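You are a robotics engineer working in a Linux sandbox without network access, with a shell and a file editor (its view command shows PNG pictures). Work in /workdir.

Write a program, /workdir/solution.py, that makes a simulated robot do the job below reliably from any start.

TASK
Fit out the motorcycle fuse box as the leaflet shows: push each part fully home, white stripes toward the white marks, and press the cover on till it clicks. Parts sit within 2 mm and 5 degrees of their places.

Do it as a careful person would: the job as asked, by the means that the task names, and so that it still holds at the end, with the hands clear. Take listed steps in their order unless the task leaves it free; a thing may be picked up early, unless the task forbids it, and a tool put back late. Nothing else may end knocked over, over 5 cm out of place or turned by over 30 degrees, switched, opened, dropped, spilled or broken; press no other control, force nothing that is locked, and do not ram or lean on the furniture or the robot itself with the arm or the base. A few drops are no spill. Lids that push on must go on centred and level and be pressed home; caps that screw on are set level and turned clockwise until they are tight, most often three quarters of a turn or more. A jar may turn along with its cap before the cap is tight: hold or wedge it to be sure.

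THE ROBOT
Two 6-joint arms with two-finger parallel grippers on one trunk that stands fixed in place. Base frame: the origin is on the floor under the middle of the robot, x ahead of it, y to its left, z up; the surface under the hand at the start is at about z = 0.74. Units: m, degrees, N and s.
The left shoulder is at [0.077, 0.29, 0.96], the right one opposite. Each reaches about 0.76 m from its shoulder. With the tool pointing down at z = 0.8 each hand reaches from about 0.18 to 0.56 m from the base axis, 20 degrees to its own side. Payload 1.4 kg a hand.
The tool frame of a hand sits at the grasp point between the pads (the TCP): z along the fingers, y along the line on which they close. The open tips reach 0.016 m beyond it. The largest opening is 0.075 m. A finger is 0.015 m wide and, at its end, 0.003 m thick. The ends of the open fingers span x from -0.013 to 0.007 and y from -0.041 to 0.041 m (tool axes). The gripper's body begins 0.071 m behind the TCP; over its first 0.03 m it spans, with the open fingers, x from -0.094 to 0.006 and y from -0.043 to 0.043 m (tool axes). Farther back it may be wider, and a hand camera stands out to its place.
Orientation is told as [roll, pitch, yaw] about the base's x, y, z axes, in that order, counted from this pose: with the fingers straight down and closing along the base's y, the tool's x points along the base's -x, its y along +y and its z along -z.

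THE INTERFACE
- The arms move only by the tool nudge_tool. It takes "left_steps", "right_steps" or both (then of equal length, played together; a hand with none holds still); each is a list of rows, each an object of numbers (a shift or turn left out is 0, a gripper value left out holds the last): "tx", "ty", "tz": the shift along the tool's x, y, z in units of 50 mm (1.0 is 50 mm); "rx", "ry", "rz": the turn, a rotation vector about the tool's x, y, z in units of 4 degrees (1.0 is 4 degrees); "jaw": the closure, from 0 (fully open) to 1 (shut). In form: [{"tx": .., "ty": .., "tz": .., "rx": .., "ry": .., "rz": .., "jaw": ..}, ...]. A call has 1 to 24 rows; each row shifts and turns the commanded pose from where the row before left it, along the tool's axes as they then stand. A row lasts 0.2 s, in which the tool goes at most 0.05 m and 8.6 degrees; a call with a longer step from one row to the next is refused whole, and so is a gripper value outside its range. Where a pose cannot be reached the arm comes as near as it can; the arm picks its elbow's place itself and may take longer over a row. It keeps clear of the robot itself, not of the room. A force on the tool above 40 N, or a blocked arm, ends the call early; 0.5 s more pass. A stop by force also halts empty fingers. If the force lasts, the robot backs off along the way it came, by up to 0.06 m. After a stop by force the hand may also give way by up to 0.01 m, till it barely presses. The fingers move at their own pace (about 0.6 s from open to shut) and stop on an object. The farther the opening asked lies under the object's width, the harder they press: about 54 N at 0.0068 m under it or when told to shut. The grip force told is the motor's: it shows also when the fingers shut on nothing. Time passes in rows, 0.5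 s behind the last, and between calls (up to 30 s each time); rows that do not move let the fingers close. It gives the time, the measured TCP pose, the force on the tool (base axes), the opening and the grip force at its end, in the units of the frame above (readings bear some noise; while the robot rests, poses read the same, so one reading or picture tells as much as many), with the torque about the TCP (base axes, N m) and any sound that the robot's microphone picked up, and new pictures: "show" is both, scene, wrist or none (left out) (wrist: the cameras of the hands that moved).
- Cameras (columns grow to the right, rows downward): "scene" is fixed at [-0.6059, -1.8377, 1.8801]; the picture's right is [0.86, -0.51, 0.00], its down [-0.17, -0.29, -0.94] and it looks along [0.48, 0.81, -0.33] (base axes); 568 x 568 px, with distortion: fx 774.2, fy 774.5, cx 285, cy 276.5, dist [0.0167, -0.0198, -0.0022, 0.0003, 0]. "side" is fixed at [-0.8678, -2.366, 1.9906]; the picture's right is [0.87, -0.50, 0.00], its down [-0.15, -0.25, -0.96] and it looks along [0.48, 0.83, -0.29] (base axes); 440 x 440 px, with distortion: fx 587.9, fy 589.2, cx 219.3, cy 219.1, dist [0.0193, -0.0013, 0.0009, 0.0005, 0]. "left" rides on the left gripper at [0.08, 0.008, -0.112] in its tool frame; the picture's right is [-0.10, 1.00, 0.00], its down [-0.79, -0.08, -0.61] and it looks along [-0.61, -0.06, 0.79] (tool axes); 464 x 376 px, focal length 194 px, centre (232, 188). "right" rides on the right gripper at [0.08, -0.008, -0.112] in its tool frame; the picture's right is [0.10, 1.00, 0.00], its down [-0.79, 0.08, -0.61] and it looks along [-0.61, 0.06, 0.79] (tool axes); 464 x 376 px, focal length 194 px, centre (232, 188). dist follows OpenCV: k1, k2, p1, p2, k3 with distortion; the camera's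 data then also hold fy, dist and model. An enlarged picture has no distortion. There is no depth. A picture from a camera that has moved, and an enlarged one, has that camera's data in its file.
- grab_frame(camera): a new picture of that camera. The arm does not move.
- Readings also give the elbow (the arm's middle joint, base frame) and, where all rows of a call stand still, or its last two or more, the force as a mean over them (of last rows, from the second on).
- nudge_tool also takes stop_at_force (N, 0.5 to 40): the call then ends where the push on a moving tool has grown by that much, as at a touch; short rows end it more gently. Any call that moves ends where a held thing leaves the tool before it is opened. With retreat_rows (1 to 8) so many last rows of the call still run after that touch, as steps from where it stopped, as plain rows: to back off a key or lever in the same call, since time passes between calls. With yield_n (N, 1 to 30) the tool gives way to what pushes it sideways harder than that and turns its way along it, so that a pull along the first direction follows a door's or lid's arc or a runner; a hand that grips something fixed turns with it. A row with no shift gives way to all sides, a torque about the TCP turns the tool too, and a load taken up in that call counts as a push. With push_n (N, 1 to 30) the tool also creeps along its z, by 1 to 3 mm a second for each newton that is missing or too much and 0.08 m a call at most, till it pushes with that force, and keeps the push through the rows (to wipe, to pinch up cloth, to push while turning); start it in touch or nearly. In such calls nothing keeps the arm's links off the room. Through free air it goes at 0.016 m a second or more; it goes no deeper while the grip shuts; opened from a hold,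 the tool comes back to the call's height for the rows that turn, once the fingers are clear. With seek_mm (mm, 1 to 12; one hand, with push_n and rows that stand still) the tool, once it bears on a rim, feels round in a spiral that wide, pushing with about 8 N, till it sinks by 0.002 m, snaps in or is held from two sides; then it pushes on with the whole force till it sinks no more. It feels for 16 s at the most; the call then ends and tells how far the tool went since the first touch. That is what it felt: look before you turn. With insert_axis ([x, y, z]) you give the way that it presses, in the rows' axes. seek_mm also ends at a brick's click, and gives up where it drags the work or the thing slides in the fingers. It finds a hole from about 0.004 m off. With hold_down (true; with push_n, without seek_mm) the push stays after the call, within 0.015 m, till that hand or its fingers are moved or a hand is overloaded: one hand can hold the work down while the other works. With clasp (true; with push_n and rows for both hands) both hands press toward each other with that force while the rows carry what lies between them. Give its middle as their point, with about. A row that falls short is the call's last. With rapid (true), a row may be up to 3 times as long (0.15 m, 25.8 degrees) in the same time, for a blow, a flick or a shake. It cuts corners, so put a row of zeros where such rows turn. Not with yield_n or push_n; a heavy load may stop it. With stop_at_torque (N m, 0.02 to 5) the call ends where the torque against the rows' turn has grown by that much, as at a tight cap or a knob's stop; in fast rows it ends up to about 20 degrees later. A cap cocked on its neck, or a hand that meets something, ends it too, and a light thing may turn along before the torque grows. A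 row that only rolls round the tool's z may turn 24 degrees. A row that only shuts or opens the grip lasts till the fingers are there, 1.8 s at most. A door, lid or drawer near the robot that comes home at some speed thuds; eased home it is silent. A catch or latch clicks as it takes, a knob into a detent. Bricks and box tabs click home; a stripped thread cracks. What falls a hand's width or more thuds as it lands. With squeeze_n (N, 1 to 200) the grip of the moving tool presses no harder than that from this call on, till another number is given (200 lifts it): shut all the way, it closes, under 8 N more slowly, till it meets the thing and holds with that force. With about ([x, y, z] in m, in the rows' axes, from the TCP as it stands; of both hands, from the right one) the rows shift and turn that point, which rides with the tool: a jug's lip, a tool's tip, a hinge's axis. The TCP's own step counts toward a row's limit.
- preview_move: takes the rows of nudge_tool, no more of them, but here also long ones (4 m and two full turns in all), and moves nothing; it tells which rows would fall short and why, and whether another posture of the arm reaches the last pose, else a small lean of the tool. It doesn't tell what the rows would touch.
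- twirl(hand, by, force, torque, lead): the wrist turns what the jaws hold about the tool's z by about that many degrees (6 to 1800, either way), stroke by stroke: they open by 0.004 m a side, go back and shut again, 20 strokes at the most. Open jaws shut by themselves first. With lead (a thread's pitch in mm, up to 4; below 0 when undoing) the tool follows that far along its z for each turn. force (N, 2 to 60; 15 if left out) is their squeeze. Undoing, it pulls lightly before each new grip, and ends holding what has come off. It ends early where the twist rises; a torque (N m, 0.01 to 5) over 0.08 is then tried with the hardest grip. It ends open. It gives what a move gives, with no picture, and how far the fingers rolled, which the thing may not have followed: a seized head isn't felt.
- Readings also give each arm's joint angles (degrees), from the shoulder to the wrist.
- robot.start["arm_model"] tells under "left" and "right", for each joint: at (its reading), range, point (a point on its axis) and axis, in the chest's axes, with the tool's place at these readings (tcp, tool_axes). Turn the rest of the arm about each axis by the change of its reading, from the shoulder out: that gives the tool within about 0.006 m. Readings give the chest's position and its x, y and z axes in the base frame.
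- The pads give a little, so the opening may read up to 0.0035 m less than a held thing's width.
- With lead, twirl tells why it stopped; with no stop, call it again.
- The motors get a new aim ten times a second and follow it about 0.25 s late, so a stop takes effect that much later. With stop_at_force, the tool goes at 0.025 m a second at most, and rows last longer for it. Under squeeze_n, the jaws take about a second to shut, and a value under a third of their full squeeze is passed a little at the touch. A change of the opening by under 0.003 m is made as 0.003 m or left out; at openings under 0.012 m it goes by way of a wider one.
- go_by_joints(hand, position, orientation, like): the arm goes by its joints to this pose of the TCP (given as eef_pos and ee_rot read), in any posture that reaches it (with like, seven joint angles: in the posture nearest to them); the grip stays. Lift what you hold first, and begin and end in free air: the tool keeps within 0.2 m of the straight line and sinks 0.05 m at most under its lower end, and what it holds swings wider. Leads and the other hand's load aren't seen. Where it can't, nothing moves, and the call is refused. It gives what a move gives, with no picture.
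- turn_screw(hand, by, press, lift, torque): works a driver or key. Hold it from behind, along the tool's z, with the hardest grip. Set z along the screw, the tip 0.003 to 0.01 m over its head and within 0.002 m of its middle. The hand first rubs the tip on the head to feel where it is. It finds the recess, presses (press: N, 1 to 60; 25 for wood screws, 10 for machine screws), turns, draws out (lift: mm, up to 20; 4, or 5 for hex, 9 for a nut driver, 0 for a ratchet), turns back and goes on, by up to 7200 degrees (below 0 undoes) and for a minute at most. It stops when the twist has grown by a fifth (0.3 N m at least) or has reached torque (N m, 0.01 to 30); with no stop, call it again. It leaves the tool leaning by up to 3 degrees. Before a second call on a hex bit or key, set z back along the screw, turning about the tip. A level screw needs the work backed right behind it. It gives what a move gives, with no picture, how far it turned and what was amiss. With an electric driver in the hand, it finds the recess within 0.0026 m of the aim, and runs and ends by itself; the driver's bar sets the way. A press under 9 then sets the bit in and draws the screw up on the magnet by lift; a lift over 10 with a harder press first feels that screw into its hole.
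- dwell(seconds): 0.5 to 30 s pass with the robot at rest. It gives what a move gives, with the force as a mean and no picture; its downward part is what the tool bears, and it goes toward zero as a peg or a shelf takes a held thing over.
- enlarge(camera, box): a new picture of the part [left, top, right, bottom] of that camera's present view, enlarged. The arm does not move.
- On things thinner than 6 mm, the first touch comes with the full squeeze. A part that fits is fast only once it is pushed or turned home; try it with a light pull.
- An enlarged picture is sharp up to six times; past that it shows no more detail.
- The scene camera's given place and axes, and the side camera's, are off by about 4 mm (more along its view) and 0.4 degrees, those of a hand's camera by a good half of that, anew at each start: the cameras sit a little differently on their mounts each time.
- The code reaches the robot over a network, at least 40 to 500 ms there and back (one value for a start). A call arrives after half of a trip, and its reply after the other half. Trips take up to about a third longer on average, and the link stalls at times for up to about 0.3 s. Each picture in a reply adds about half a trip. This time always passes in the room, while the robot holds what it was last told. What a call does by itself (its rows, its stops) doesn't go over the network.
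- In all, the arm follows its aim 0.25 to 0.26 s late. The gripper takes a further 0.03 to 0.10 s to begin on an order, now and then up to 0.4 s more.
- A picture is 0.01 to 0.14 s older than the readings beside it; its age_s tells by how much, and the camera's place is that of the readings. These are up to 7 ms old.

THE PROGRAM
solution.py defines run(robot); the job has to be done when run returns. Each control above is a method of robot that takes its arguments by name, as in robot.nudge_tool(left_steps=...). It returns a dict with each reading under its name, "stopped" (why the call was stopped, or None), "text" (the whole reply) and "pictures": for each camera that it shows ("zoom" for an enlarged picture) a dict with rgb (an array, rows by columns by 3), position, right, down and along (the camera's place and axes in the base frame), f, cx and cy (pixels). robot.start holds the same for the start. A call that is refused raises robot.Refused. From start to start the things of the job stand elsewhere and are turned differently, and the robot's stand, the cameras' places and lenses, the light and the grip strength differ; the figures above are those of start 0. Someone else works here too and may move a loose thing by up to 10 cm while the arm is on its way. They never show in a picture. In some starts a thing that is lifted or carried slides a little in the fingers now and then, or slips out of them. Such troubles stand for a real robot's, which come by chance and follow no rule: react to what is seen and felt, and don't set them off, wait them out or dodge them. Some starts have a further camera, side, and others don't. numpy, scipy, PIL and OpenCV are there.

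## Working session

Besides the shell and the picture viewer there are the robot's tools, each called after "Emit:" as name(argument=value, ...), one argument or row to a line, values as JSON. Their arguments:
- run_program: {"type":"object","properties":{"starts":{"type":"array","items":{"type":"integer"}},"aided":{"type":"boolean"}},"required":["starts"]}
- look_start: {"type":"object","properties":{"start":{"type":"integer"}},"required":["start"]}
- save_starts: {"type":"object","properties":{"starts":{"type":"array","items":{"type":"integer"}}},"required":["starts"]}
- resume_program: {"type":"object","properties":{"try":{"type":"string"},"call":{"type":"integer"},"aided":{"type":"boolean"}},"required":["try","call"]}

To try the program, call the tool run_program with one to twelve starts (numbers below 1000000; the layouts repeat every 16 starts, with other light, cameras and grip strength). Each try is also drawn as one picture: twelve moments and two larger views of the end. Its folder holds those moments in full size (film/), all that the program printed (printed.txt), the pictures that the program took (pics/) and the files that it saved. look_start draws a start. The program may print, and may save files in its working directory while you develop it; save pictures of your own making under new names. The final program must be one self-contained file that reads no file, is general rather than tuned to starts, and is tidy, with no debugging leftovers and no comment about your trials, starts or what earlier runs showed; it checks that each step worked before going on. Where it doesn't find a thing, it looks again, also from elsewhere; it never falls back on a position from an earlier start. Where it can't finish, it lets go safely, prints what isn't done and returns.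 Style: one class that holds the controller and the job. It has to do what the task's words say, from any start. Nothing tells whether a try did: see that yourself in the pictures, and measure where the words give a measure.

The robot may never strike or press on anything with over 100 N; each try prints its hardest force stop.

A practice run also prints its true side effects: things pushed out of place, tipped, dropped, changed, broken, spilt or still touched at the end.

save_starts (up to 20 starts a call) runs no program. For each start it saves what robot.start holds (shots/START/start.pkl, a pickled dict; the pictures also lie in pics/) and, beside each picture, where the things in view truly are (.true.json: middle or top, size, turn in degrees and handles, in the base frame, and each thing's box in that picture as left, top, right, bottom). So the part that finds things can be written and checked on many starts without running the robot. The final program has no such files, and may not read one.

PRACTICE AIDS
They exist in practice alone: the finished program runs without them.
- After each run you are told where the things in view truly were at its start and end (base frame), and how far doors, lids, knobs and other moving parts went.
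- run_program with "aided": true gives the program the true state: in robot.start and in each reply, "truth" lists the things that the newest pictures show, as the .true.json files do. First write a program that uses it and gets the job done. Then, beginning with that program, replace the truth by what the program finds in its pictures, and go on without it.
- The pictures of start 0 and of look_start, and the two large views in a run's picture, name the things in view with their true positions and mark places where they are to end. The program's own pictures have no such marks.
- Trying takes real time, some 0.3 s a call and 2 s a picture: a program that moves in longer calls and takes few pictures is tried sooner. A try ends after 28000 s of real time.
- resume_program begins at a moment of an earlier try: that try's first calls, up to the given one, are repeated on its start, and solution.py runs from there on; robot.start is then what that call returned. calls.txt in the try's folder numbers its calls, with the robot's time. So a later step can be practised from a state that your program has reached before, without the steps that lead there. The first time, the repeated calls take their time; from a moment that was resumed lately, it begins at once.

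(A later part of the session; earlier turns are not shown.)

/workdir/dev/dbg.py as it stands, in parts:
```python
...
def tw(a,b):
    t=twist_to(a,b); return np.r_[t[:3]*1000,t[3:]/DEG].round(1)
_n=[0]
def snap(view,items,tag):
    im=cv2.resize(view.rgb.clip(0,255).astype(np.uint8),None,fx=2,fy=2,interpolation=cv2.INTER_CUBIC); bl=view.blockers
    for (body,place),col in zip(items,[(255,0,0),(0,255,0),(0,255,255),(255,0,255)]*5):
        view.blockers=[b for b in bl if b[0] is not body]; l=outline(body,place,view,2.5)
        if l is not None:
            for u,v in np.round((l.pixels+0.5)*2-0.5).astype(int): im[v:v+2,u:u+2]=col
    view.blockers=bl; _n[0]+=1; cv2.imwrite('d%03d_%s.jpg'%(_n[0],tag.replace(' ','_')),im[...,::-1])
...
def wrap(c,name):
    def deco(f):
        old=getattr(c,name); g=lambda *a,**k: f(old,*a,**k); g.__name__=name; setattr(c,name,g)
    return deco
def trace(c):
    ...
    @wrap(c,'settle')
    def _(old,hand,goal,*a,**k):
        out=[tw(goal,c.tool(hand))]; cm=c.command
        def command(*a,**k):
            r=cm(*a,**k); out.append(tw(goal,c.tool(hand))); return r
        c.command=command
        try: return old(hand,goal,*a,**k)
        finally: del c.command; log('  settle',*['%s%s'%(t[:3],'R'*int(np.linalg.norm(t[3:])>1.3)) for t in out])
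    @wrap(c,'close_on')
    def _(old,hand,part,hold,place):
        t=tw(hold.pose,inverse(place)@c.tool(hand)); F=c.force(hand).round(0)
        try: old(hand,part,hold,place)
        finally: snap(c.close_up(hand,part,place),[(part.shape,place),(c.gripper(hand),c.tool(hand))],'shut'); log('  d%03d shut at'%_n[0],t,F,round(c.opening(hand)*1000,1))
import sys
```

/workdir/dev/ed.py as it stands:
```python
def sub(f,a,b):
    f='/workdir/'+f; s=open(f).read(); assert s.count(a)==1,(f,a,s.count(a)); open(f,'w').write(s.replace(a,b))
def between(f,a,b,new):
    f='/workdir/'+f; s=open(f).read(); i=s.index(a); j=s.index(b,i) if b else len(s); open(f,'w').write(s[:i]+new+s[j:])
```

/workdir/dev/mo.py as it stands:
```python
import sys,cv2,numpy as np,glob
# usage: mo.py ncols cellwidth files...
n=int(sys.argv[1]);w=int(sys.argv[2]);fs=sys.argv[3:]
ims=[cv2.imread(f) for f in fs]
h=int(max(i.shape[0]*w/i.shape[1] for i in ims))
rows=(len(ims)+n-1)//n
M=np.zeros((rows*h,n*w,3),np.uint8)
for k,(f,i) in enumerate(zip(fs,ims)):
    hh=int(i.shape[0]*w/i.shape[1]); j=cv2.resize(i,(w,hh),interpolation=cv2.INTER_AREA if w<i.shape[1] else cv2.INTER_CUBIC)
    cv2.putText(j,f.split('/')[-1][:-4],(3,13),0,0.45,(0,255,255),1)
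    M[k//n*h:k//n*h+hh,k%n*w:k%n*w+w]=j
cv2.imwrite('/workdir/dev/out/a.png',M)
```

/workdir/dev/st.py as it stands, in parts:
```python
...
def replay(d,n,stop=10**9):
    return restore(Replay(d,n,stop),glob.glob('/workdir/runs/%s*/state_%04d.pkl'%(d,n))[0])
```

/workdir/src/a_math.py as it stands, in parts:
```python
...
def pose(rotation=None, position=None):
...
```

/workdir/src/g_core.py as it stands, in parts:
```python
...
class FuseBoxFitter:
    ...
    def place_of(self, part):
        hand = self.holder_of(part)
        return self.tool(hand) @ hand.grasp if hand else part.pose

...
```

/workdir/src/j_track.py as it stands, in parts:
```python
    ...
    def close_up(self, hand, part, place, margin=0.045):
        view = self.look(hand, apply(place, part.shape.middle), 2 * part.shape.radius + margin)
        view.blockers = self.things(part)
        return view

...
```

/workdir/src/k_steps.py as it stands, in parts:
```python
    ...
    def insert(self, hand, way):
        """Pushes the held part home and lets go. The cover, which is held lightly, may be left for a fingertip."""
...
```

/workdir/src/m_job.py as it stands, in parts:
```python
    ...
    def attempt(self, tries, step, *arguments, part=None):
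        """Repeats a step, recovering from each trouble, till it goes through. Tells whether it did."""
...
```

```bash
cd /workdir/runs/034_start116 && python3 ../../dev/mo.py 3 620 d374*.jpg d375*.jpg d378*.jpg d382*.jpg d383*.jpg d379*.jpg && sed -n 1170,1290p trace.txt | cut -c1-150 | grep -v settle | tail -70
```

```text
  d611 place_o s0.98 n111 [0.2 -4.2 1.6 -1.5 0.5 0.2]
  d612 place_o s0.80 n148 [-0.3 0.1 -0.5 0.6 -0.5 -0.4]
  over [-0.3 -4 7.8 -0.4 0.5 -0.1]
  d613 place_o s0.99 n102 [-1.2 -2.4 -3.2 -1.5 0.5 0.1]
  d614 place_o s0.80 n141 [-1 0 -2.2 -0.4 0.6 -0.2]
  over [-0.4 -3.7 5.4 -2.3 0.2 0.1]
  d615 place_o s0.98 n113 [-0.6 -2.8 -2.5 -1.4 0.8 0]
  d616 place_o s0.79 n139 [-1 -0.2 -1.8 -0.3 0.4 0]
  over [-0.4 -3.7 5.7 -2.8 0.4 0.3]
  d617 place_o s0.99 n105 [-4.3 1.9 -2.4 -1.5 -0.9 0.7]
  d618 place_o s0.78 n158 [0.3 0.8 -1.8 -1.9 1.9 -0.5]
  over [-2.6 2.4 7.7 -3 0.6 0.7]
  d619 place_o s0.99 n107 [-2.5 -3.9 -2.8 -4.1 -0.1 0.1]
  d620 place_o s0.79 n143 [-0.6 0 -1.9 -1.3 1.1 -0.5]
  over [-3.2 -0.4 8.4 -3.2 1.3 0.5]
  d621 place_o s0.99 n112 [-1.8 -5.1 -3.8 -3.9 0.8 0.2]
  d622 place_o s0.77 n142 [-0.7 0.1 -1.6 -0.8 0.5 -0.4]
  over [-3 -2.1 9.2 -3.5 1.2 0.8]
  d623 place_o s0.98 n113 [-0.5 -6.4 -0.7 -1.4 0.3 -0.3]
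  d624 place_o s0.76 n147 [-0.3 -0.1 2 0.5 -0.1 -0.6]
  over [-3.3 -2.2 7.2 -2.7 1.8 0.5]
  d625 place_o s0.88 n123 [-0.6 0 -4.1 -2 1.9 0.2]
  d626 place_o s0.75 n159 [-1.8 1.5 -1.6 -1 -1.3 -0.3]
  over [-0.8 1.1 6.6 -2.9 0.1 0.6]
  d627 place_o s0.86 n110 [-1.2 -0.1 -2.7 -1.9 0.7 -0.3]
  d628 place_o s0.75 n153 [-0.7 1.1 -0.8 -1 -1.3 0.2]
  over [-0.5 1.4 6.3 -2.6 -0.7 0.3]
  d629 place_o s0.86 n120 [-2.3 -0.2 -1.9 -2 -0.5 0.4]
  d630 place_o s0.77 n152 [-0.1 1.1 -1.7 -0.6 -0.2 0.3]
  over [-1 2.8 7.9 -2.1 -0.4 1.1]
  d631 place_o s0.87 n128 [-0.7 -0.1 -3.4 -3.5 1.1 0.1]
  d632 place_o s0.78 n155 [-0.7 2.1 -1.5 -1.1 -0.4 0]
  over [0 3.8 8 -1.8 0.4 0.3]
  d633 place_o s0.88 n134 [-0.5 0.3 -0.6 -0.4 0 0.2]
  d634 place_o s0.68 n158 [-0.3 2.8 -1.3 -1.2 -0.1 -0.5]
  over [4.5 4.8 11.9 -0.3 -0.7 0]
  d635 place_o s0.98 n132 [-0.6 4.7 3.4 0.4 -0.9 0]
  d636 place_o s0.82 n117 [0.5 0.4 -2.4 -0.8 -0.4 -0.3]
  over [4.5 10 9.5 0.6 -1.4 0]
  d637 place_o s1.00 n135 [-1.8 2.8 -2.3 0 -0.3 0]
  d638 place_o s0.97 n151 [-0.1 0.8 -1.6 0.2 -0.2 0]
  over [-1.2 0.8 7.3 -0.3 -0.5 -0.2]
  d639 place_o s1.00 n130 [-2 0.8 -1.5 0 -0.5 0]
  d640 place_o s0.97 n154 [-0.3 0.4 -0.8 0 0.5 -0.1]
  over [-1.7 0.2 8.2 -0.6 -0.5 -0.4]
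  d641 place_o s0.99 n130 [-1.3 0.8 -0.3 -0.1 -0.5 0.1]
  d642 place_o s0.97 n154 [-0.2 0.1 -0.2 0.1 0.6 -0.1]
  over [-1.7 0.4 10.8 -0.4 0.2 -0.2]
  d643 place_o s1.00 n127 [-0.9 -0.4 -0.9 0.1 -0.2 0]
  d644 place_o s0.97 n154 [0.1 0.2 -0.5 -0.1 -0.1 -0.2]
  over [-1.5 -0.4 9.4 -0.1 0.1 -0.1]
  d645 place_o s1.00 n127 [-1.2 -0.3 -1.3 0.1 -0.3 0.1]
  d646 place_o s0.97 n153 [-0.2 0.3 -0.6 -0.1 0.4 -0.2]
  over [-1.5 -0.5 9.1 -0.1 0 -0.1]
  d647 place_o s1.00 n132 [-0.6 -0.2 -0.2 -0.1 -0.1 0]
  d648 place_o s0.96 n153 [-0.5 0.2 0.2 0.2 0 0.1]
  over [0 -0.5 4 0 -0.4 0]
  bear 14 [-2 0 12] [-0.4 -0.6 -1 0 -0.3]
  bear 18 [-1 -1 20] [-1.2 -0.6 -3.2 0 0.1]
  bear 22 [2 0 21] [-3.8 -0.6 -5.9 0.1 0.4]
  bear 3.1900000000000013 [-1 0 3] [-0.3 1 2.2 0.8 -0.4]
  d649 place_o s0.99 n136 [0.5 -1.5 0.8 -0.3 0.4 -0.6]
  d650 place_o s0.98 n146 [-0.4 -0.1 0.7 0.3 0 0.1]
  over [0.2 -0.4 3 0.8 -0.3 -0.2]
  d651 place_o s1.00 n153 [0.1 -0.4 2.5 -0.1 -0.1 -0.3]
  d652 place_o s0.95 n173 [-0.3 0.1 0.1 0.2 0.1 0]
  over [0.1 -0.3 2.3 0 0 -0.3]
> seat cover not home []
> touch_down @2431 right cover [24 60 -36 43 1 -1]
  d653 track s0.88 n192 [2.1 0.6 1.1 0.1 0.1 0]
```

View /workdir/dev/out/a.png

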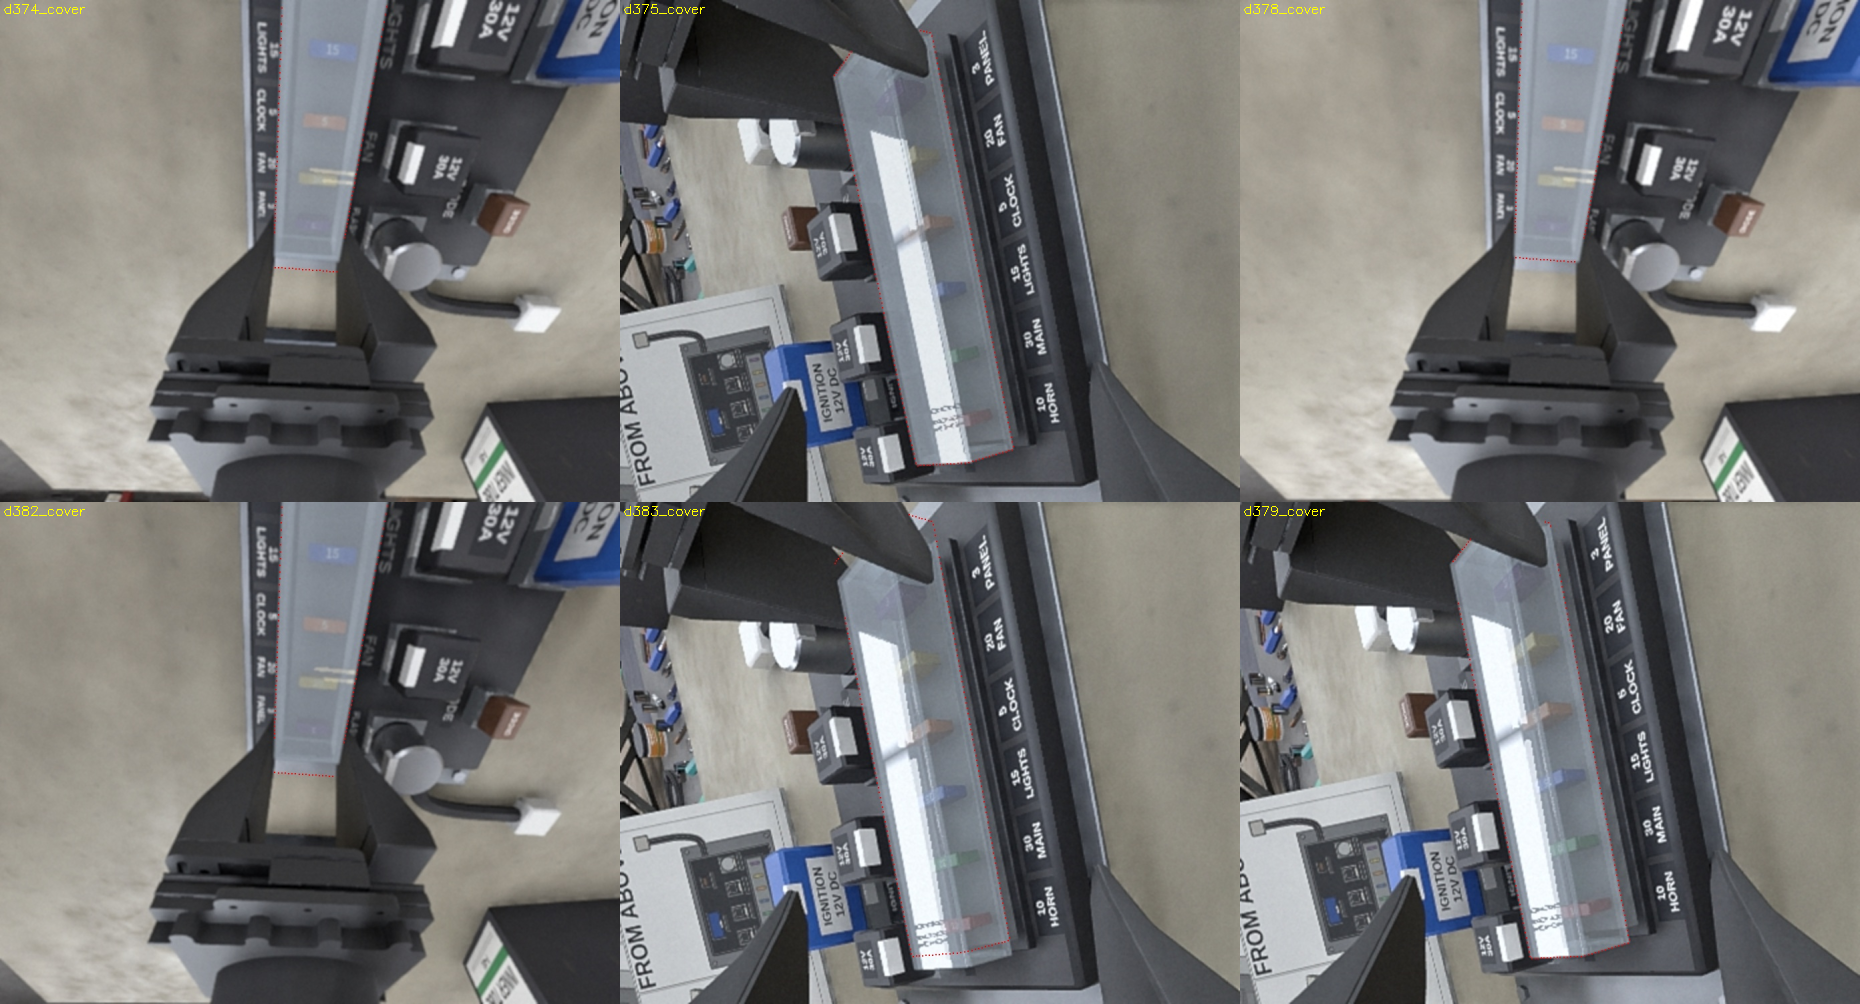

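```bash
cd /workdir && cat src/e_edge.py src/e_paint.py
```

```text
# ---------------------------------------------------------------- fitting shapes to pictures

CLOSING_IN = (8, 6, 4, 3, 2, 2)     # how many pixels away edges are sought, round by round
FEW_EDGES = 25                      # a shape with no more outline points than this is as good as hidden


def project(view, points):
    """Pixel places (array indices) and depths of points given in the frame of view.camera."""
    local = (points - view.camera[:3, 3]) @ view.camera[:3, :3]
    depth = np.maximum(local[..., 2], 1e-3)
    return local[..., :2] / depth[..., None] * view.f + view.centre - 0.5, local[..., 2]


def sight(view, pixels):
    """Directions of the rays through pixels."""
    flat = (np.asarray(pixels, float) + 0.5 - view.centre) / view.f
    return unit(np.concatenate([flat, np.ones_like(flat[..., :1])], -1) @ view.camera[:3, :3].T)


def inside(view, pixels, margin=2):
    height, width = view.rgb.shape[:2]
    return ((pixels >= margin) & (pixels <= np.array([width, height]) - 1 - margin)).all(axis=-1)


def sample(image, pixels):
    pixels = pixels.astype(np.float32)
    return cv2.remap(image, pixels[..., 0], pixels[..., 1], cv2.INTER_LINEAR, borderMode=cv2.BORDER_REPLICATE)


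def outline(body, place, view, spacing):
    """Points along the visible outlines of a shape's painted pieces, with their outward normals."""
    eye = apply(inverse(place), view.camera[:3, 3])
    all_pixels, all_depths = project(view, apply(place, body.points))
    starts, ends, owners, first = [], [], [], 0
    for index, part in enumerate(body.pieces):
        own = slice(first, first + len(part.points))
        first = own.stop
        if part.paint and all_depths[own].min() > 0.015:
            hull = own.start + cv2.convexHull(all_pixels[own].astype(np.float32), returnPoints=False)[:, 0]
            starts.append(hull)
            ends.append(np.r_[hull[1:], hull[0]])
            owners.append(np.full(len(hull), index))
    if not starts:
        return None
    starts, ends, owners = map(np.concatenate, (starts, ends, owners))
    along = all_pixels[ends] - all_pixels[starts]
    lengths = np.linalg.norm(along, axis=1)
    counts = np.minimum(np.ceil((lengths - 1.5) / spacing), 80).clip(0).astype(int)
    side = np.repeat(np.arange(len(counts)), counts)
    share = ((np.arange(len(side)) - np.repeat(np.cumsum(counts) - counts, counts) + 0.5) / counts[side])[:, None]
    local = body.points[starts[side]] * (1 - share) + body.points[ends[side]] * share
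    normals = unit(along[side][:, ::-1] * [1, -1])
    owners, weights = owners[side], np.minimum(lengths[side] / counts[side] / spacing, 1.0)
    pixels, depths = project(view, apply(place, local))
    keep = inside(view, pixels)
    if not keep.any():
        return None
    local, normals, owners, weights, pixels, depths = (
        a[keep] for a in (local, normals, owners, weights, pixels, depths))
    paints = np.array([p.paint or "" for p in body.pieces])[owners]
    # An outline shows only where the ray just outside it is free and meets no like-painted piece behind.
    ranges = np.linalg.norm(local - eye, axis=1)[:, None]

    def beside(step):
        return view.camera[:3, 3] + sight(view, pixels + step * normals) * ranges

    enter, leave = ray_spans(body, eye, apply(inverse(place), beside(1)))
    alike = paints[:, None] == np.array([p.paint or "" for p in body.solids])
    keep = ~((enter < leave) & (leave > 0) & (alike | (enter < 1 - 0.8 * MM / ranges))).any(axis=1)
    for step in (-3, 3):
        keep &= ~hidden_by(view.blockers, view.camera[:3, 3], beside(step))
    if not keep.any():
        return None
    return Record(local=local[keep], pixels=pixels[keep], normals=normals[keep], weights=weights[keep],
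                  paints=paints[keep], owners=owners[keep])


def edge_strength(paints, step, level):
    """How well colour steps (inside minus outside) suit the outlines of pieces with these paints."""
    strength = np.zeros(step.shape[:-1], np.float32)
    for paint in set(paints):
        own = paints == paint
        contrast = CONTRAST.get(paint)
        if contrast is None:
            grey = step[own].mean(axis=-1)
            strength[own] = np.sqrt(grey ** 2 + 3 * ((step[own] - grey[..., None]) ** 2).sum(axis=-1))
        else:
            strength[own] = (step[own] @ contrast).max(axis=-1)
    return strength / (level + 25)


def find_edges(view, line, reach):
    """For each outline point, the offset in pixels to the best edge along its normal, and its strength."""
    offsets = np.arange(-reach - 2, reach + 3)
    tangents = line.normals[:, ::-1] * [1, -1]
    track = line.pixels[:, None] + offsets[:, None] * line.normals[:, None]
    colours = sum(sample(view.rgb, track + t * tangents[:, None]) for t in (-1.2, 0, 1.2)) / 3
    step = colours[:, :-2] - colours[:, 2:]
    strength = edge_strength(line.paints, step, colours.mean(axis=(1, 2))[:, None])
    middle = strength[:, 1:-1]
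    peak = (middle >= strength[:, :-2]) & (middle > strength[:, 2:]) & (middle > 0)
    merit = np.where(peak, np.sqrt(middle.clip(0, 0.3)) * np.exp(-0.5 * (offsets[2:-2] / (0.8 * reach)) ** 2), 0)
    rows, best = np.arange(len(merit)), merit.argmax(axis=1)
    left, top, right = (strength[rows, best + k] for k in range(3))
    fine = 0.5 * (left - right) / np.minimum(left - 2 * top + right, -1e-6)
    return offsets[2:-2][best] + fine.clip(-0.5, 0.5), np.where(merit[rows, best] > 0, top, 0)


def pixel_slopes(view, line, place):
    """How far each outline point moves along its normal, in pixels, for a twist of the shape."""
    points = apply(place, line.local)
    local = (points - view.camera[:3, 3]) @ view.camera[:3, :3]
    push = np.c_[line.normals, -(line.normals * local[:, :2]).sum(axis=1) / local[:, 2]] * view.f / local[:, 2:]
    push = push @ view.camera[:3, :3].T
    return np.c_[push, np.cross(points - place[:3, 3], push)]


def belief(shift, tilt, axes=None):
    """Information matrix of a pose known to within these spreads (mm, degrees) along the given axes."""
    spreads = np.r_[np.ones(3) * shift * MM, np.ones(3) * tilt * DEG]
    axes = np.kron(np.eye(2), np.eye(3) if axes is None else axes[:3, :3])
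    return axes @ np.diag(spreads ** -2.0) @ axes.T


def fit_edges(body, place, views, prior, expected=None, reaches=(6, 4, 3, 2), spacing=5):
    """Refines a pose so that the shape's outlines lie on edges. Gives the pose, its information and support."""
    expected = place if expected is None else expected
    result = Record(pose=place, info=prior, support=0.0, count=0.0, by_paint={})
    for reach in reaches:
        slopes, offsets, strengths, weights, paints = [], [], [], [], []
        for view in views:
            line = outline(body, place, view, spacing)
            if line is not None:
                offset, strength = find_edges(view, line, reach)
                slopes.append(pixel_slopes(view, line, place))
                offsets.append(offset)
                strengths.append(strength)
                weights.append(line.weights)
                paints.append(line.paints)
        if not slopes:
            return result
        slopes, offsets, strengths, weights, paints = map(
            np.concatenate, (slopes, offsets, strengths, weights, paints))
        clear = (strengths.clip(0, 0.12) / 0.12) ** 2
        pull, twist = twist_to(place, expected), np.zeros(6)
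        for scale in np.geomspace(0.7 * reach, max(0.6, 0.25 * reach), 5):
            trust = weights * clear / (1 + ((offsets - slopes @ twist) / scale) ** 2) ** 2
            info = prior + (slopes.T * trust) @ slopes
            twist = np.linalg.solve(info, slopes.T @ (trust * offsets) + prior @ pull)
        place = nudged(place, twist)
        hits = weights * np.sqrt(clear) * np.exp(-0.5 * (offsets - slopes @ twist) ** 2)
        result = Record(pose=place, info=info, support=hits.sum() / weights.sum(), count=weights.sum(),
                        by_paint={p: (hits[paints == p].sum(), weights[paints == p].sum()) for p in set(paints)})
    return result


def evidence(fit):
    """Outline that a fit explains counts for it, and outline that it does not find against it."""
    return sum((hits - 0.45 * count) * (0.3 if paint == "can" else 1) for paint, (hits, count) in fit.by_paint.items())


def edge_maps(view, paint, shrink):
    """Strength of this paint's outline at each pixel of the shrunk picture, for eight outward directions."""
    if (paint, shrink) not in view.cache:
        small = cv2.resize(view.rgb, None, fx=1 / shrink, fy=1 / shrink, interpolation=cv2.INTER_AREA)
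        small = cv2.GaussianBlur(small, (0, 0), 0.6)
        level = cv2.blur(small.mean(axis=2), (7, 7))
        dx, dy = (cv2.Sobel(small, -1, a, 1 - a, scale=0.25) for a in (1, 0))
        maps = np.array([edge_strength(np.array([paint]), -(np.cos(a) * dx + np.sin(a) * dy)[None], level)[0]
                         for a in np.arange(12) * np.pi / 6])
        across = np.abs(np.roll(maps, 3, axis=0))
        maps = ((maps - 0.6 * across).clip(0, 0.2) / 0.2).astype(np.float32)
        view.cache[paint, shrink] = np.array([cv2.GaussianBlur(m, (0, 0), 0.8) for m in maps])
    return view.cache[paint, shrink]


def slide_search(body, place, view, radius, shrink):
    """Slides a shape across the line of sight by up to radius pixels. Gives the best score and pose."""
    line = outline(body, place, view, 2.5 * shrink)
    if line is None:
        return 0.0, place
    span = int(np.ceil(radius / shrink))
    cells = np.round((line.pixels + 0.5) / shrink - 0.5).astype(int)
    ways = np.round(np.arctan2(line.normals[:, 1], line.normals[:, 0]) * 6 / np.pi).astype(int) % 12
    total = np.zeros((2 * span + 1, 2 * span + 1), np.float32)
    for paint in set(line.paints):
        if (paint, shrink, span) not in view.cache:
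            view.cache[paint, shrink, span] = np.pad(edge_maps(view, paint, shrink),
                                                     ((0, 0), (span, span + 1), (span, span + 1)))
        maps = view.cache[paint, shrink, span]
        for i in np.flatnonzero(line.paints == paint):
            u, v = cells[i]
            total += line.weights[i] * maps[ways[i], v:v + 2 * span + 1, u:u + 2 * span + 1]
    steps = np.arange(-span, span + 1)
    total *= 1 - 0.1 * (steps[:, None] ** 2 + steps ** 2) / span ** 2
    v, u = np.unravel_index(total.argmax(), total.shape)
    pivot = apply(place, line.local).mean(axis=0)
    pixel = project(view, pivot)[0]
    before, after = sight(view, pixel), sight(view, pixel + shrink * np.array([u - span, v - span]))
    shift = (after - before) * np.linalg.norm(pivot - view.camera[:3, 3])
    return total[v, u] / (line.weights.sum() + 5), shifted(place, shift)


def convincing(part, fit):
    return fit.count > FEW_EDGES and fit.support > (0.45 if part.kind in ("flasher", "cover") else 0.55)


def best_roll(part, fit, view, prior):
    """Refits a round part that may have rolled about its axis, where its stripe and blades show that it has."""
    starts = [fit.pose @ pose(turn(roll * DEG * EZ)) for roll in range(-72, 73, 8)]
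    rolled = max((fit_edges(part.shape, start, [view], prior, reaches=CLOSING_IN[1:], spacing=4) for start in starts),
                 key=evidence)
    return rolled if evidence(rolled) > evidence(fit) + 4 else fit


# ---------------------------------------------------------------- telling paints apart

GREY = np.array([0.917, 0.974, 1.12])
# Each paint's colour as a multiple of the table's.
COLOURS = {"table": (1, 1, 1), "grey": GREY, "red": (1.21, 0.43, 0.45), "green": (0.51, 1.17, 0.79),
           "blue": (0.45, 0.78, 1.5), "orange": (1.47, 1.05, 0.65), "yellow": (1.55, 1.46, 0.69),
           "purple": (0.93, 0.62, 1.37), "brown": (0.78, 0.61, 0.56)}
# The paints without colour differ by their brightness, as a multiple of the table's.
GREYS = {"black": (0, 0.68), "slate": (0.58, 0.98), "clear": (0.8, 1.3), "can": (0, 9)}


def tones(ratios):
    """Two measures of hue and a weak one of brightness."""
    logs = np.log(ratios)
    return np.stack([logs[..., 0] - logs[..., 1], logs[..., 2] - logs[..., 1], 0.25 * logs.mean(axis=-1)], axis=-1)


def swatches():
    """The tones that each paint may take in shade and under glare, and the paint of each."""
    shades = {"table": (0.35, 0.5, 0.7, 1, 1.3), "grey": np.geomspace(0.15, 2.2, 10)}
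    found = [(paint, np.array(colour) * shade + GREY * glare) for paint, colour in COLOURS.items()
             for shade in shades.get(paint, (0.6, 0.8, 1.1))
             for glare in ((0,) if paint in shades else (0, 0.15) if paint == "brown" else (0, 0.15, 0.4, 0.8))]
    return tones(np.array([colour for _, colour in found])).astype(np.float32), np.array([paint for paint, _ in found])


SWATCH_TONES, SWATCH_PAINTS = swatches()


def painted(view, paint):
    """Which pixels of the picture, halved in size, show this paint."""
    if "paints" not in view.cache:
        small = cv2.GaussianBlur(cv2.resize(view.rgb, None, fx=0.5, fy=0.5, interpolation=cv2.INTER_AREA), (0, 0), 0.5)
        ratios = (small + 6) / (view.table + 6)
        bare = np.linalg.norm(tones(ratios)[..., :2], axis=-1) < 0.06
        if bare.mean() > 0.05:
            ratios = ratios / np.median(ratios[bare], axis=0)
        nearness = 2 * tones(ratios) @ SWATCH_TONES.T - (SWATCH_TONES ** 2).sum(axis=1)
        view.cache["paints"] = SWATCH_PAINTS[nearness.argmax(axis=-1)], ratios.mean(axis=-1)
    paints, brightness = view.cache["paints"]
    if paint in GREYS:
        return (paints == "grey") & (brightness > GREYS[paint][0]) & (brightness < GREYS[paint][1])
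    return paints == paint


def silhouettes(view, things):
    """Which pixels of the picture, halved in size, are covered by these (shape, pose) pairs."""
    mask = np.zeros(np.array(view.rgb.shape[:2]) // 2, np.uint8)
    for body, place in things:
        for solid in body.solids:
            pixels, depths = project(view, apply(place, solid.points))
            if depths.min() > 0.01:
                cv2.fillConvexPoly(mask, cv2.convexHull(np.round(pixels / 2).clip(-9999, 9999).astype(np.int32)), 1)
    return mask > 0


def shows_paint(view, thing, place):
    """Whether a thing at this pose would cover pixels of its own paint."""
    painted_solids = Record(solids=[solid for solid in thing.shape.solids if solid.paint == thing.paint])
    mask = silhouettes(view, [(painted_solids, place)]) & ~silhouettes(view, view.hands)
    return painted(view, "grey" if thing.paint in GREYS else thing.paint)[mask].sum() > 0.4 * mask.sum()


def at_height(view, pixels, height):
    """Where the rays through pixels come down to a height."""
    rays, eye = sight(view, pixels), view.camera[:3, 3]
    return eye + rays * ((height - eye[2]) / np.minimum(rays[..., 2:], -0.05))
```

```bash
cd /workdir && cat dev/st.py dev/e20.py; ls runs/034_start116/state_* | tail -4; cat src/j_survey.py
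```

```text
import sys,os,glob,pickle,time
sys.path.insert(0,'/workdir/dev')
exec(''.join(open(f).read() for f in sorted(glob.glob('/workdir/src/*.py'))))
OFFLINE=1; os.chdir('/workdir/dev/out'); exec(open('/workdir/dev/dbg.py').read()); os.chdir('/workdir')
class Fake:
    start=None; Refused=KeyError
    def preview_move(s,**k): return {'text':''}
def load(d,n): return restore(Fake(),glob.glob('/workdir/runs/%s*/state_%04d.pkl'%(d,n))[0])
class Stop(BaseException): pass
class Replay:
    Refused=KeyError; start=None
    def __init__(s,d,n,stop=10**9):
        s.d=glob.glob('/workdir/runs/%s*'%d)[0]; s.n=n; s.stop=stop; s.R={}; f=open(s.d+'/replies.pkl','rb')
        while True:
            try: r=pickle.load(f); s.R[r[0]]=r[1:]
            except EOFError: break
    def __getattr__(s,k):
        def g(**a):
            s.n+=1
            if s.n>s.stop or s.n not in s.R or s.R[s.n][0]!=k: raise Stop((s.n,k))
            r=s.R[s.n][2]
            if isinstance(r,str): raise KeyError(r)
            for c,p in r['pictures'].items(): p['rgb']=cv2.imread('%s/pics/%03d_%s.png'%(s.d,s.n,c))[...,::-1]
            return r
        return g
def replay(d,n,stop=10**9):
    return restore(Replay(d,n,stop),glob.glob('/workdir/runs/%s*/state_%04d.pkl'%(d,n))[0])
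def steps(c):
    def note(name,show):
        @wrap(c,name)
        def _(old,*a,**k):
            log('>',name,'@%d'%c.robot.n,*show(*a,**k)); return old(*a,**k)
    note('pick_up',lambda p,k:(p.name,k.hand.name,desc(k.hold),round(k.cost,1),(p.pose[:3,3]*1000).round()))
    note('hand_over',lambda h,w:(h.name,desc(hold_at(h.load,inverse(h.grasp),h.width)),'->',desc(w.take),round(w.cost,1)))
    note('insert',lambda h,w:(h.name,desc(hold_at(h.load,inverse(h.grasp),h.width)),round(w.cost,1),(c.links_for(h,w.seat@inverse(h.grasp))/DEG).round()))
    note('lay_down',lambda h,p,o:(h.name,(p[:3,3]*1000).round()))
    note('touch_down',lambda h,p,t,*a:(h.name,p.name,(c.links_for(h,t)/DEG).round()))
    note('put_aside',lambda h:(h.name,))
    note('drag',lambda p:(p.name,))
    @wrap(c,'check_seat')
    def _(old,part,seat,cams):
        old(part,seat,cams); log('> seat',part.name,'HOME' if part.home else 'not home',c.heard)
    @wrap(c,'recover')
    def _(old,part=None):
        import traceback; e=sys.exc_info(); log('!! TROUBLE @%d'%c.robot.n,part and part.name,str(e[1])[:200],'/'.join(f.name for f in traceback.extract_tb(e[2]) if f.name not in ('_','<lambda>','attempt')))
        old(part)
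    @wrap(c,'attempt')
    def _(old,tries,step,*a,**k):
        p=k.get('part')
        if p and p.home and not p.presses: return True
        if p: checkpoint(c,p.name+' t=%d cpu=%d'%(c.reading['clock'],time.process_time()))
        return old(tries,step,*a,**k)
    @wrap(c,'place_over_box')
    def _(old,part,*a):
        r=old(part,*a); log('  over',None if r is None else min((tw(c.box.pose@s,r) for s in seats_of(part)),key=lambda t:abs(t[5]))); return r
def run(robot):
    c=FuseBoxFitter(Proxy(robot)); trace(c); steps(c); c.do_job(); log('## end t=%d cpu=%d'%(c.reading['clock'],time.process_time()))
runs/034_start116/state_1152.pkl
runs/034_start116/state_1228.pkl
runs/034_start116/state_1342.pkl
runs/034_start116/state_1426.pkl

    # ------------------------------------------------------------ finding the loose things

    def overlook(self, point, distances, earlier=()):
        """Takes a camera to where it sees a point from above, and from another side than the earlier views."""
        hand = self.hands[int(point[1] < 0)]
        self.park(self.other(hand))
        poses = self.viewpoints(hand, point, distances)
        eyes = (poses @ hand.eye)[:, :3, 3]
        ways = unit(eyes - point)
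        merit = (np.minimum(ways[:, 2], 0.92) - 0.2 * self.strain(hand, poses) - np.linalg.norm(eyes - point, axis=1)
                 - 0.05 * np.abs(self.links_for(hand, poses) - hand.links).max(axis=1))
        for view in earlier:
            merit += np.minimum(np.linalg.norm(ways - unit(view.camera[:3, 3] - point), axis=1), 0.7)
        things = self.things(*self.hands) + self.furniture
        clear = (poses[k] for k in np.argsort(-merit)[:300] if poses[k, 2, 3] > TABLE + 0.09
                 and not hidden_by(things, eyes[k], np.array([point + 0.02 * unit(eyes[k] - point)]))[0])
        return hand if self.go_to_first(hand, clear, 0.075) else None

    def on_table(self, points, box_too=False):
        """Which points lie over the working part of the table, before the leaflet."""
        x, y = np.moveaxis(apply(inverse(self.box.pose), points)[..., :2], -1, 0)
        behind, aside = np.moveaxis(apply(inverse(self.leaflet.pose), points)[..., :2], -1, 0)
        return ((points[..., 0] > 0.22) & (np.abs(y) < 0.55) & (x < 0.24) & ((behind < 0) | (np.abs(aside) > 0.21))
                & (box_too | (np.abs(x) > 0.085) | (np.abs(y) > 0.105)))

    def loose(self):
        """The things that lie about on the table, the large ones first."""
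        things = [thing for thing in self.holders + self.parts if not thing.home and not self.holder_of(thing)]
        return sorted(things, key=lambda thing: (thing.kind == "flasher", -thing.shape.radius))

    def forget(self, thing):
        if self.place_of(thing) is not None:
            thing.last_seen = np.r_[apply(self.place_of(thing), thing.middle)[:2], TABLE]
        thing.pose = None

    def leads(self, view, thing):
        """Places where a view shows the thing's paint, in a patch wide enough, that no known thing explains."""
        grey = thing.paint in GREYS
        known = [other for other in self.holders + self.parts if grey or other.paint == thing.paint]
        known = [other for other in known + [self.leaflet] + [self.box] * grey if other is not thing]
        covers = [(other.shape, other.pose) for other in known if other.pose is not None]
        covered = silhouettes(view, covers + view.hands + self.furniture[2:]).astype(np.uint8)
        shown = painted(view, thing.paint) & (cv2.dilate(covered, np.ones((3, 3))) == 0)
        sizes, step = np.sort(np.ptp(thing.body, axis=0)), 1.5 * MM
        ground = np.stack(np.broadcast_arrays(np.arange(0.2, 0.86, step)[:, None], np.arange(-0.68, 0.62, step),
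                                              TABLE + 0.7 * sizes[0]), axis=-1)
        pixels, depths = project(view, ground)
        shown = sample(shown.astype(np.float32), pixels / 2 - 0.25) * (inside(view, pixels) & (abs(depths - 0.28) < 0.23))
        window = int(min(0.7 * sizes[1], 0.06) / step)
        count, labels = cv2.connectedComponents(np.uint8(cv2.blur(shown, (window, window)) > (0.72 if grey else 0.5)))
        patches = sorted((ground[labels == k] for k in range(1, count)), key=len, reverse=True)
        points = [patch.mean(axis=0) for patch in patches if len(patch) < 3 * sizes[1] * sizes[2] / step ** 2]
        return [point for point in points if self.on_table(point, not grey)]

    def guesses(self, thing, view, point, at_rest):
        """Poses in which a thing would show at a point: lying on what is there, or else turned any way."""
        pixel, levels = project(view, point)[0], [0]
        for under, level in [(self.box, 22), (self.box, SOCKET_TOP)] + [(holder, 16) for holder in self.holders]:
            if under.pose is not None and under is not thing:
                local = apply(inverse(under.pose), at_height(view, pixel, TABLE + (level + 10) * MM))
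                levels += [level] * bool((np.abs(local[:2]) < under.shape.corners[:, :2].max(axis=0)).all())
        if at_rest:
            yaws = np.arange(0, 360, 30 if thing.kind == "flasher" else 15) * DEG
            rests = [(resting(thing, up, yaw), level) for up in resting_axes(thing) for yaw in yaws for level in levels]
            rests += [(pose(turn(yaw * EZ)), level) for yaw in yaws for level in levels[1:]]
        else:
            rests = [(pose(rotation, -(thing.shape.corners @ rotation[2]).min() * EZ), levels[-1] / 2)
                     for rotation in TURNS[:900]]
        middles = [apply(rest, thing.middle) for rest, _ in rests]
        return [shifted(rest, at_height(view, pixel, TABLE + level * MM + middle[2]) - middle)
                for (rest, level), middle in zip(rests, middles)]

    def search(self, thing, view, point):
        """Unlike fits of a thing that shows near a point, the best first."""
        points = [lead for lead in self.leads(view, thing) if np.linalg.norm(lead - point) < 0.6 * thing.shape.radius + 0.012]
        point, fits = (points or [point])[0], []
        reach = (0.25 * thing.shape.radius + 7 * MM) * view.f / np.linalg.norm(point - view.camera[:3, 3])
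        for at_rest in (True, False):
            prior = belief((8, 8, 3), 15 if thing.kind == "flasher" else (3, 3, 10)) if at_rest else belief(10, 15)
            if thing.shape.radius > 0.05:
                prior = belief((8, 8, 0.4), (0.2, 0.2, 10))
            found = sorted((slide_search(thing.shape, place, view, reach, 4)
                            for place in self.guesses(thing, view, point, at_rest)), key=lambda f: -f[0])
            fits += [fit_edges(thing.shape, place, [view], prior, reaches=(12, 8, 6, 4, 3, 2, 2), spacing=4)
                     for _, place in found[:12 if at_rest else 24]]
            fits.sort(key=evidence, reverse=True)
            if fits[0].support > (0.55 if thing.kind == "flasher" else 0.72) or not points or thing.paint in ("slate", "clear"):
                break
        return [fit for k, fit in enumerate(fits) if not any(alike(thing, fit.pose, other.pose) for other in fits[:k])]

    def examine(self, thing, point):
        """Looks at a thing from near by, and from other sides till it is plain how it lies. Tells if it was there."""
        views, rivals, large = [], [], thing.shape.radius > 0.05
        for _ in range(3):
            hand = self.overlook(point, (0.27, 0.33) if large else (0.19, 0.24), views)
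            if not hand:
                break
            view = self.look(hand, point, 0.4 if large and not views else 2 * thing.shape.radius + 0.07)
            view.blockers = self.things(thing)
            views.append(view)
            if rivals:
                fits = [(total, self.refit(thing, fit.pose, view, belief(2, 3), 5 * MM)) for total, fit in rivals[:4]]
            else:
                fits = [(0, fit) for fit in self.search(thing, view, point)]
            fits = sorted(((total + evidence(fit), fit) for total, fit in fits), key=lambda f: -f[0])
            total, best = fits[0]
            if (best.count > 45 and best.support > LEAST_SUPPORT.get(thing.paint, 0.64) and shows_paint(view, thing, best.pose)
                    and apply(best.pose, thing.shape.corners)[:, 2].min() > TABLE - 7 * MM):
                rivals, point = fits, apply(best.pose, thing.middle)
                if len(fits) == 1 or total - fits[1][0] > 4 + 0.03 * best.count:
                    break
            elif not rivals and not any(np.linalg.norm(lead - point) < 0.06 for lead in self.leads(view, thing)):
                break
        if rivals:
            thing.pose = rivals[0][1].pose
        return bool(rivals)

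    def review(self, view, refuted):
        """Checks the loose things that a wide view should show, and follows up its leads to missing ones."""
        for thing in self.loose():
            if thing.pose is not None:
                view.blockers = self.things(thing, *self.hands) + view.hands
                middle = apply(thing.pose, thing.middle)
                pixel, depth = project(view, middle)
                if 0 < depth < 0.4 and inside(view, pixel, 12) and not hidden_by(view.blockers, view.camera[:3, 3], middle[None])[0]:
                    fit = self.refit(thing, thing.pose, view, belief(2, 2), 6 * MM)
                    if fit.support < 0.4 and not self.examine(thing, middle):
                        self.forget(thing)
        for thing in self.loose():
            for point in self.leads(view, thing)[:3] if thing.pose is None else ():
                if not any(kind == thing.kind + thing.paint and np.linalg.norm(point - place) < 0.02 for kind, place in refuted):
                    if self.examine(thing, point):
                        break
                    refuted.append((thing.kind + thing.paint, point))

    def survey(self, near, wanted=None):
        """Looks over the table patch by patch, from a point outward, till one thing or all of them are found."""
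        cells = np.array(list(itertools.product(np.arange(0.25, 0.84, 0.025), np.arange(-0.6, 0.55, 0.025), [TABLE + 5 * MM])))
        cells = cells[self.on_table(cells)]
        distances, refuted = np.linalg.norm(cells[:, None] - cells, axis=2), []
        unseen = 1 / (1 + (np.linalg.norm(cells - near, axis=1) / (0.06 if wanted else 0.3)) ** 2)
        point = near
        for _ in range(24):
            unseen[np.linalg.norm(cells - point, axis=1) < 0.04] = 0
            hand = self.overlook(point, (0.27, 0.33), self.glances[-2:] if wanted and wanted.pose is None else ())
            if hand:
                view = self.look(hand, point, 0.38)
                pixels, depths = project(view, cells)
                hidden = hidden_by(self.things(), view.camera[:3, 3], cells)
                unseen[inside(view, pixels, 16) & (depths < 0.45) & ~hidden] = 0
                self.glances.append(Record(camera=view.camera))
                self.review(view, refuted)
            if not unseen.any() or all(thing.pose is not None for thing in ([wanted] if wanted else self.loose())):
                return
            point = cells[(np.exp(-(distances / 0.1) ** 2) @ unseen * (unseen > 0)).argmax()]
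```

```bash
cd /workdir && cat > dev/t50.py <<'E'
exec(open('/workdir/dev/st.py').read())
run,n,stop=sys.argv[1],int(sys.argv[2]),int(sys.argv[3])
c=replay(run,n,stop); os.chdir('/workdir/dev/out'); os.system('rm -f d[0-9][0-9][0-9]_*.jpg')
old=fit_edges
def fit_edges(body,place,views,prior,*a,**k):
    f=old(body,place,views,prior,*a,**k)
    if body is c.box.shape:
        C=np.linalg.inv(f.info); lever=np.eye(6); lever[:3,3:]=np.cross(np.eye(3),c.place_of(c.parts[-1])[:3,3]-f.pose[:3,3]).T
        sd=np.sqrt(np.diag(lever@C@lever.T))[:3]*1000
        snap(views[0],[(body,f.pose)],'box'); print(c.robot.n,'d%03d'%_n[0],'box s%.2f n%d'%(f.support,f.count),tw(place,f.pose),'sd',sd)
    return f
@wrap(c,'refit')
def _(o,part,place,view,*a,**k):
    f=o(part,place,view,*a,**k); print('    part s%.2f n%d'%(f.support,f.count),tw(c.box.pose@part.seat,f.pose),np.sqrt(np.diag(np.linalg.inv(f.info)))[:3]*1000); return f
p=[p for p in c.parts if not p.home][0]
try: c.attempt(12,c.fit,p,part=p)
except Stop as e: print('stop',e)
E
OMP_NUM_THREADS=1 python3 dev/t50.py 034_start116 1426 1490
```

```text
[ WARN:0@1.677] global loadsave.cpp:275 findDecoder imread_('/workdir/runs/034_start116/pics/1432_zoom.png'): can't open/read file: check file path/integrity
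Traceback (most recent call last):
  File "/workdir/dev/t50.py", line 16, in <module>
    try: c.attempt(12,c.fit,p,part=p)
         ~~~~~~~~~^^^^^^^^^^^^^^^^^^^
  File "<string>", line 1984, in attempt
  File "<string>", line 2116, in fit
  File "<string>", line 2082, in fetch
  File "<string>", line 1785, in pick_up
  File "<string>", line 1771, in come_down_on
  File "<string>", line 1650, in track
  File "<string>", line 1635, in close_up
  File "<string>", line 997, in look
  File "<string>", line 820, in call
  File "<string>", line 56, in g
  File "<string>", line 23, in g
TypeError: 'NoneType' object is not subscriptable
```

```bash
cd /workdir/runs/034_start116 && ls pics | wc -l; ls pics | sort -n | sed -n '1,12p;700,712p'; ls pics | sort -n | tail -4; grep -n "enlarge" calls.txt | sed -n '1,5p;350,353p'; sed -n 1428,1436p calls.txt | cut -c1-120
```

```text
1444
000_left.json
000_left.png
000_right.json
000_right.png
000_scene.json
000_scene.png
000_side.json
000_side.png
006_zoom.json
006_zoom.png
009_zoom.json
009_zoom.png
1347_zoom.png
1350_zoom.json
1350_zoom.png
1357_zoom.json
1357_zoom.png
1360_zoom.json
1360_zoom.png
1368_zoom.json
1368_zoom.png
1369_zoom.json
1369_zoom.png
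1376_zoom.json
1376_zoom.png
2516_zoom.json
2516_zoom.png
2527_zoom.json
2527_zoom.png
5:5 6.7 s enlarge
8:8 11.0 s enlarge
11:11 14.6 s enlarge
14:14 19.9 s enlarge
18:18 28.6 s enlarge
1300:1300 1985.3 s enlarge
1301:1301 1985.7 s enlarge
1308:1308 1995.2 s enlarge
1309:1309 1995.6 s enlarge
1428 2153.7 s nudge_tool
1429 2154.7 s nudge_tool
1430 2155.8 s preview_move
1431 2159.2 s nudge_tool
1432 2159.4 s enlarge
1433 2161.9 s nudge_tool
1434 2162.0 s enlarge
1435 2163.7 s nudge_tool
1436 2165.9 s nudge_tool
```

```bash
cd /workdir && python3 - <<'E'
import sys; sys.path.insert(0,'dev')
from ed import sub
sub('dev/st.py',"            except EOFError: break\n","            except EOFError: break\n        zs=sorted(glob.glob(s.d+'/pics/*_zoom.png'),key=lambda f:int(f.split('/')[-1].split('_')[0])); s.P=dict(zip([n for n in sorted(s.R) if s.R[n][0]=='enlarge'],zs))\n")
sub('dev/st.py',"cv2.imread('%s/pics/%03d_%s.png'%(s.d,s.n,c))","cv2.imread(s.P[s.n])")
E
OMP_NUM_THREADS=1 python3 dev/t50.py 034_start116 1426 1490
```

```text
    part s1.00 n125 [-122.2 -79.1 -27.1 0.5 0.4 158.5] [0.3 0.37 0.5]
    part s1.00 n123 [-121.5 -78.4 -27.3 0.5 0.3 158.4] [0.23 0.36 0.41]
stop (1439, 'nudge_tool')
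```

```bash
cd /workdir && python3 - <<'E'
import sys; sys.path.insert(0,'dev')
from ed import sub
sub('dev/t50.py',"p=[p for p","@wrap(c,'close_on')\ndef _(o,hand,part,hold,place):\n    try: o(hand,part,hold,place)\n    finally: c.close_up(hand,part,place)\np=[p for p")
E
OMP_NUM_THREADS=1 python3 dev/t50.py 034_start116 1426 1490; cd dev/out; python3 ../mo.py 2 900 d003_box.jpg d004_box.jpg
```

```text
    part s1.00 n125 [-122.2 -79.1 -27.1 0.5 0.4 158.5] [0.3 0.37 0.5]
    part s1.00 n123 [-121.5 -78.4 -27.3 0.5 0.3 158.4] [0.23 0.36 0.41]
    part s0.99 n100 [-122.6 -78.7 13.1 0.7 0.4 158.7] [0.27 0.49 0.45]
1446 d001 box s0.85 n215 [-0.9 -0.5 -0.2 0.1 0.1 0] sd [0.2 0.28 0.28]
    part s0.96 n100 [-2.1 -0.5 30 0 -0.2 -0.2] [0.35 0.5 0.47]
1447 d002 box s0.84 n240 [1.1 0.7 0.1 -0.1 0 0.2] sd [0.17 0.2 0.18]
    part s0.79 n166 [-2 -1.1 29.7 -0.5 0.2 -0.3] [0.72 0.15 0.46]
1454 d003 box s0.90 n226 [-1.7 -0.4 -1.2 0.1 0.1 0] sd [0.12 0.19 0.21]
    part s0.95 n100 [-2.5 -5.2 10.7 -0.8 0.5 0.1] [0.38 0.56 0.46]
1455 d004 box s0.79 n202 [0.9 0.1 0.1 -0.1 0 0.1] sd [0.18 0.19 0.21]
    part s0.98 n153 [-2.7 -1.1 10.3 0.2 0.2 0.4] [0.7 0.18 0.52]
1461 d005 box s0.92 n213 [-0.7 0.3 0.6 0.1 0 0.1] sd [0.13 0.24 0.22]
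    part s0.96 n100 [-2.2 -4.9 9.8 -1 0.6 0.1] [0.38 0.61 0.47]
1462 d006 box s0.78 n202 [0.8 0.1 0 -0.1 0 0.1] sd [0.18 0.19 0.21]
    part s0.98 n161 [-2.3 1 9.5 0.4 -0.1 0.5] [0.67 0.18 0.5]
1464 d007 box s0.95 n208 [-0.7 0.3 0.7 0.1 0 0.1] sd [0.12 0.25 0.21]
    part s0.98 n100 [-1.1 -4.8 10.1 -0.8 0.7 -0.3] [0.37 0.61 0.47]
1465 d008 box s0.77 n208 [0.6 -0.3 0.2 -0.1 0 0.1] sd [0.17 0.18 0.2]
    part s0.85 n156 [-1.1 -4.1 10.2 0.5 -0.4 -0.3] [1.04 0.86 0.77]
1468 d009 box s0.93 n210 [-1.8 0.4 -1 0.1 0.1 0.1] sd [0.13 0.24 0.21]
    part s0.99 n98 [0 -2.8 12.1 -0.3 0.8 -0.1] [0.37 0.63 0.46]
1469 d010 box s0.75 n205 [0.6 -0.3 0.5 -0.1 0 0.1] sd [0.19 0.19 0.22]
    part s0.84 n145 [-0.5 -2.3 12 1.1 -0.7 0.8] [1.04 0.97 0.76]
1473 d011 box s0.92 n215 [-0.8 0.5 0.5 0.1 0 0.1] sd [0.12 0.23 0.2]
    part s0.97 n100 [-2.2 -3.3 9.2 -0.3 -0.1 0.2] [0.36 0.65 0.42]
1474 d012 box s0.79 n212 [0.5 -0.3 0.5 -0.1 0 0.1] sd [0.18 0.19 0.21]
    part s0.86 n156 [-2.4 -2.5 9 0.5 -0.1 0.3] [0.97 0.8 0.72]
1477 d013 box s0.92 n226 [-2.4 1.4 -2.2 0 0.1 0.2] sd [0.12 0.17 0.2]
    part s0.99 n98 [-1.6 -4.1 9.2 0.1 0.5 0.1] [0.36 0.65 0.44]
1478 d014 box s0.74 n209 [0.6 -0.2 0.2 -0.1 0 0.1] sd [0.18 0.18 0.21]
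    part s0.85 n148 [-1.9 -3.5 9.1 0.9 -0.1 0.2] [1.2 1.11 0.9]
1486 d015 box s0.90 n233 [-2.7 4 -0.5 0.1 0.1 0.4] sd [0.11 0.16 0.19]
    part s0.99 n98 [-0.1 -1.6 5.7 -2.4 0.2 0.2] [0.35 0.62 0.41]
1487 d016 box s0.76 n210 [0.7 -0.3 0.2 -0.1 0 0.1] sd [0.18 0.18 0.21]
    part s0.81 n150 [-1.3 -2.1 6.1 -2.7 0.2 0.1] [0.89 0.71 0.67]
stop (1491, 'enlarge')
```

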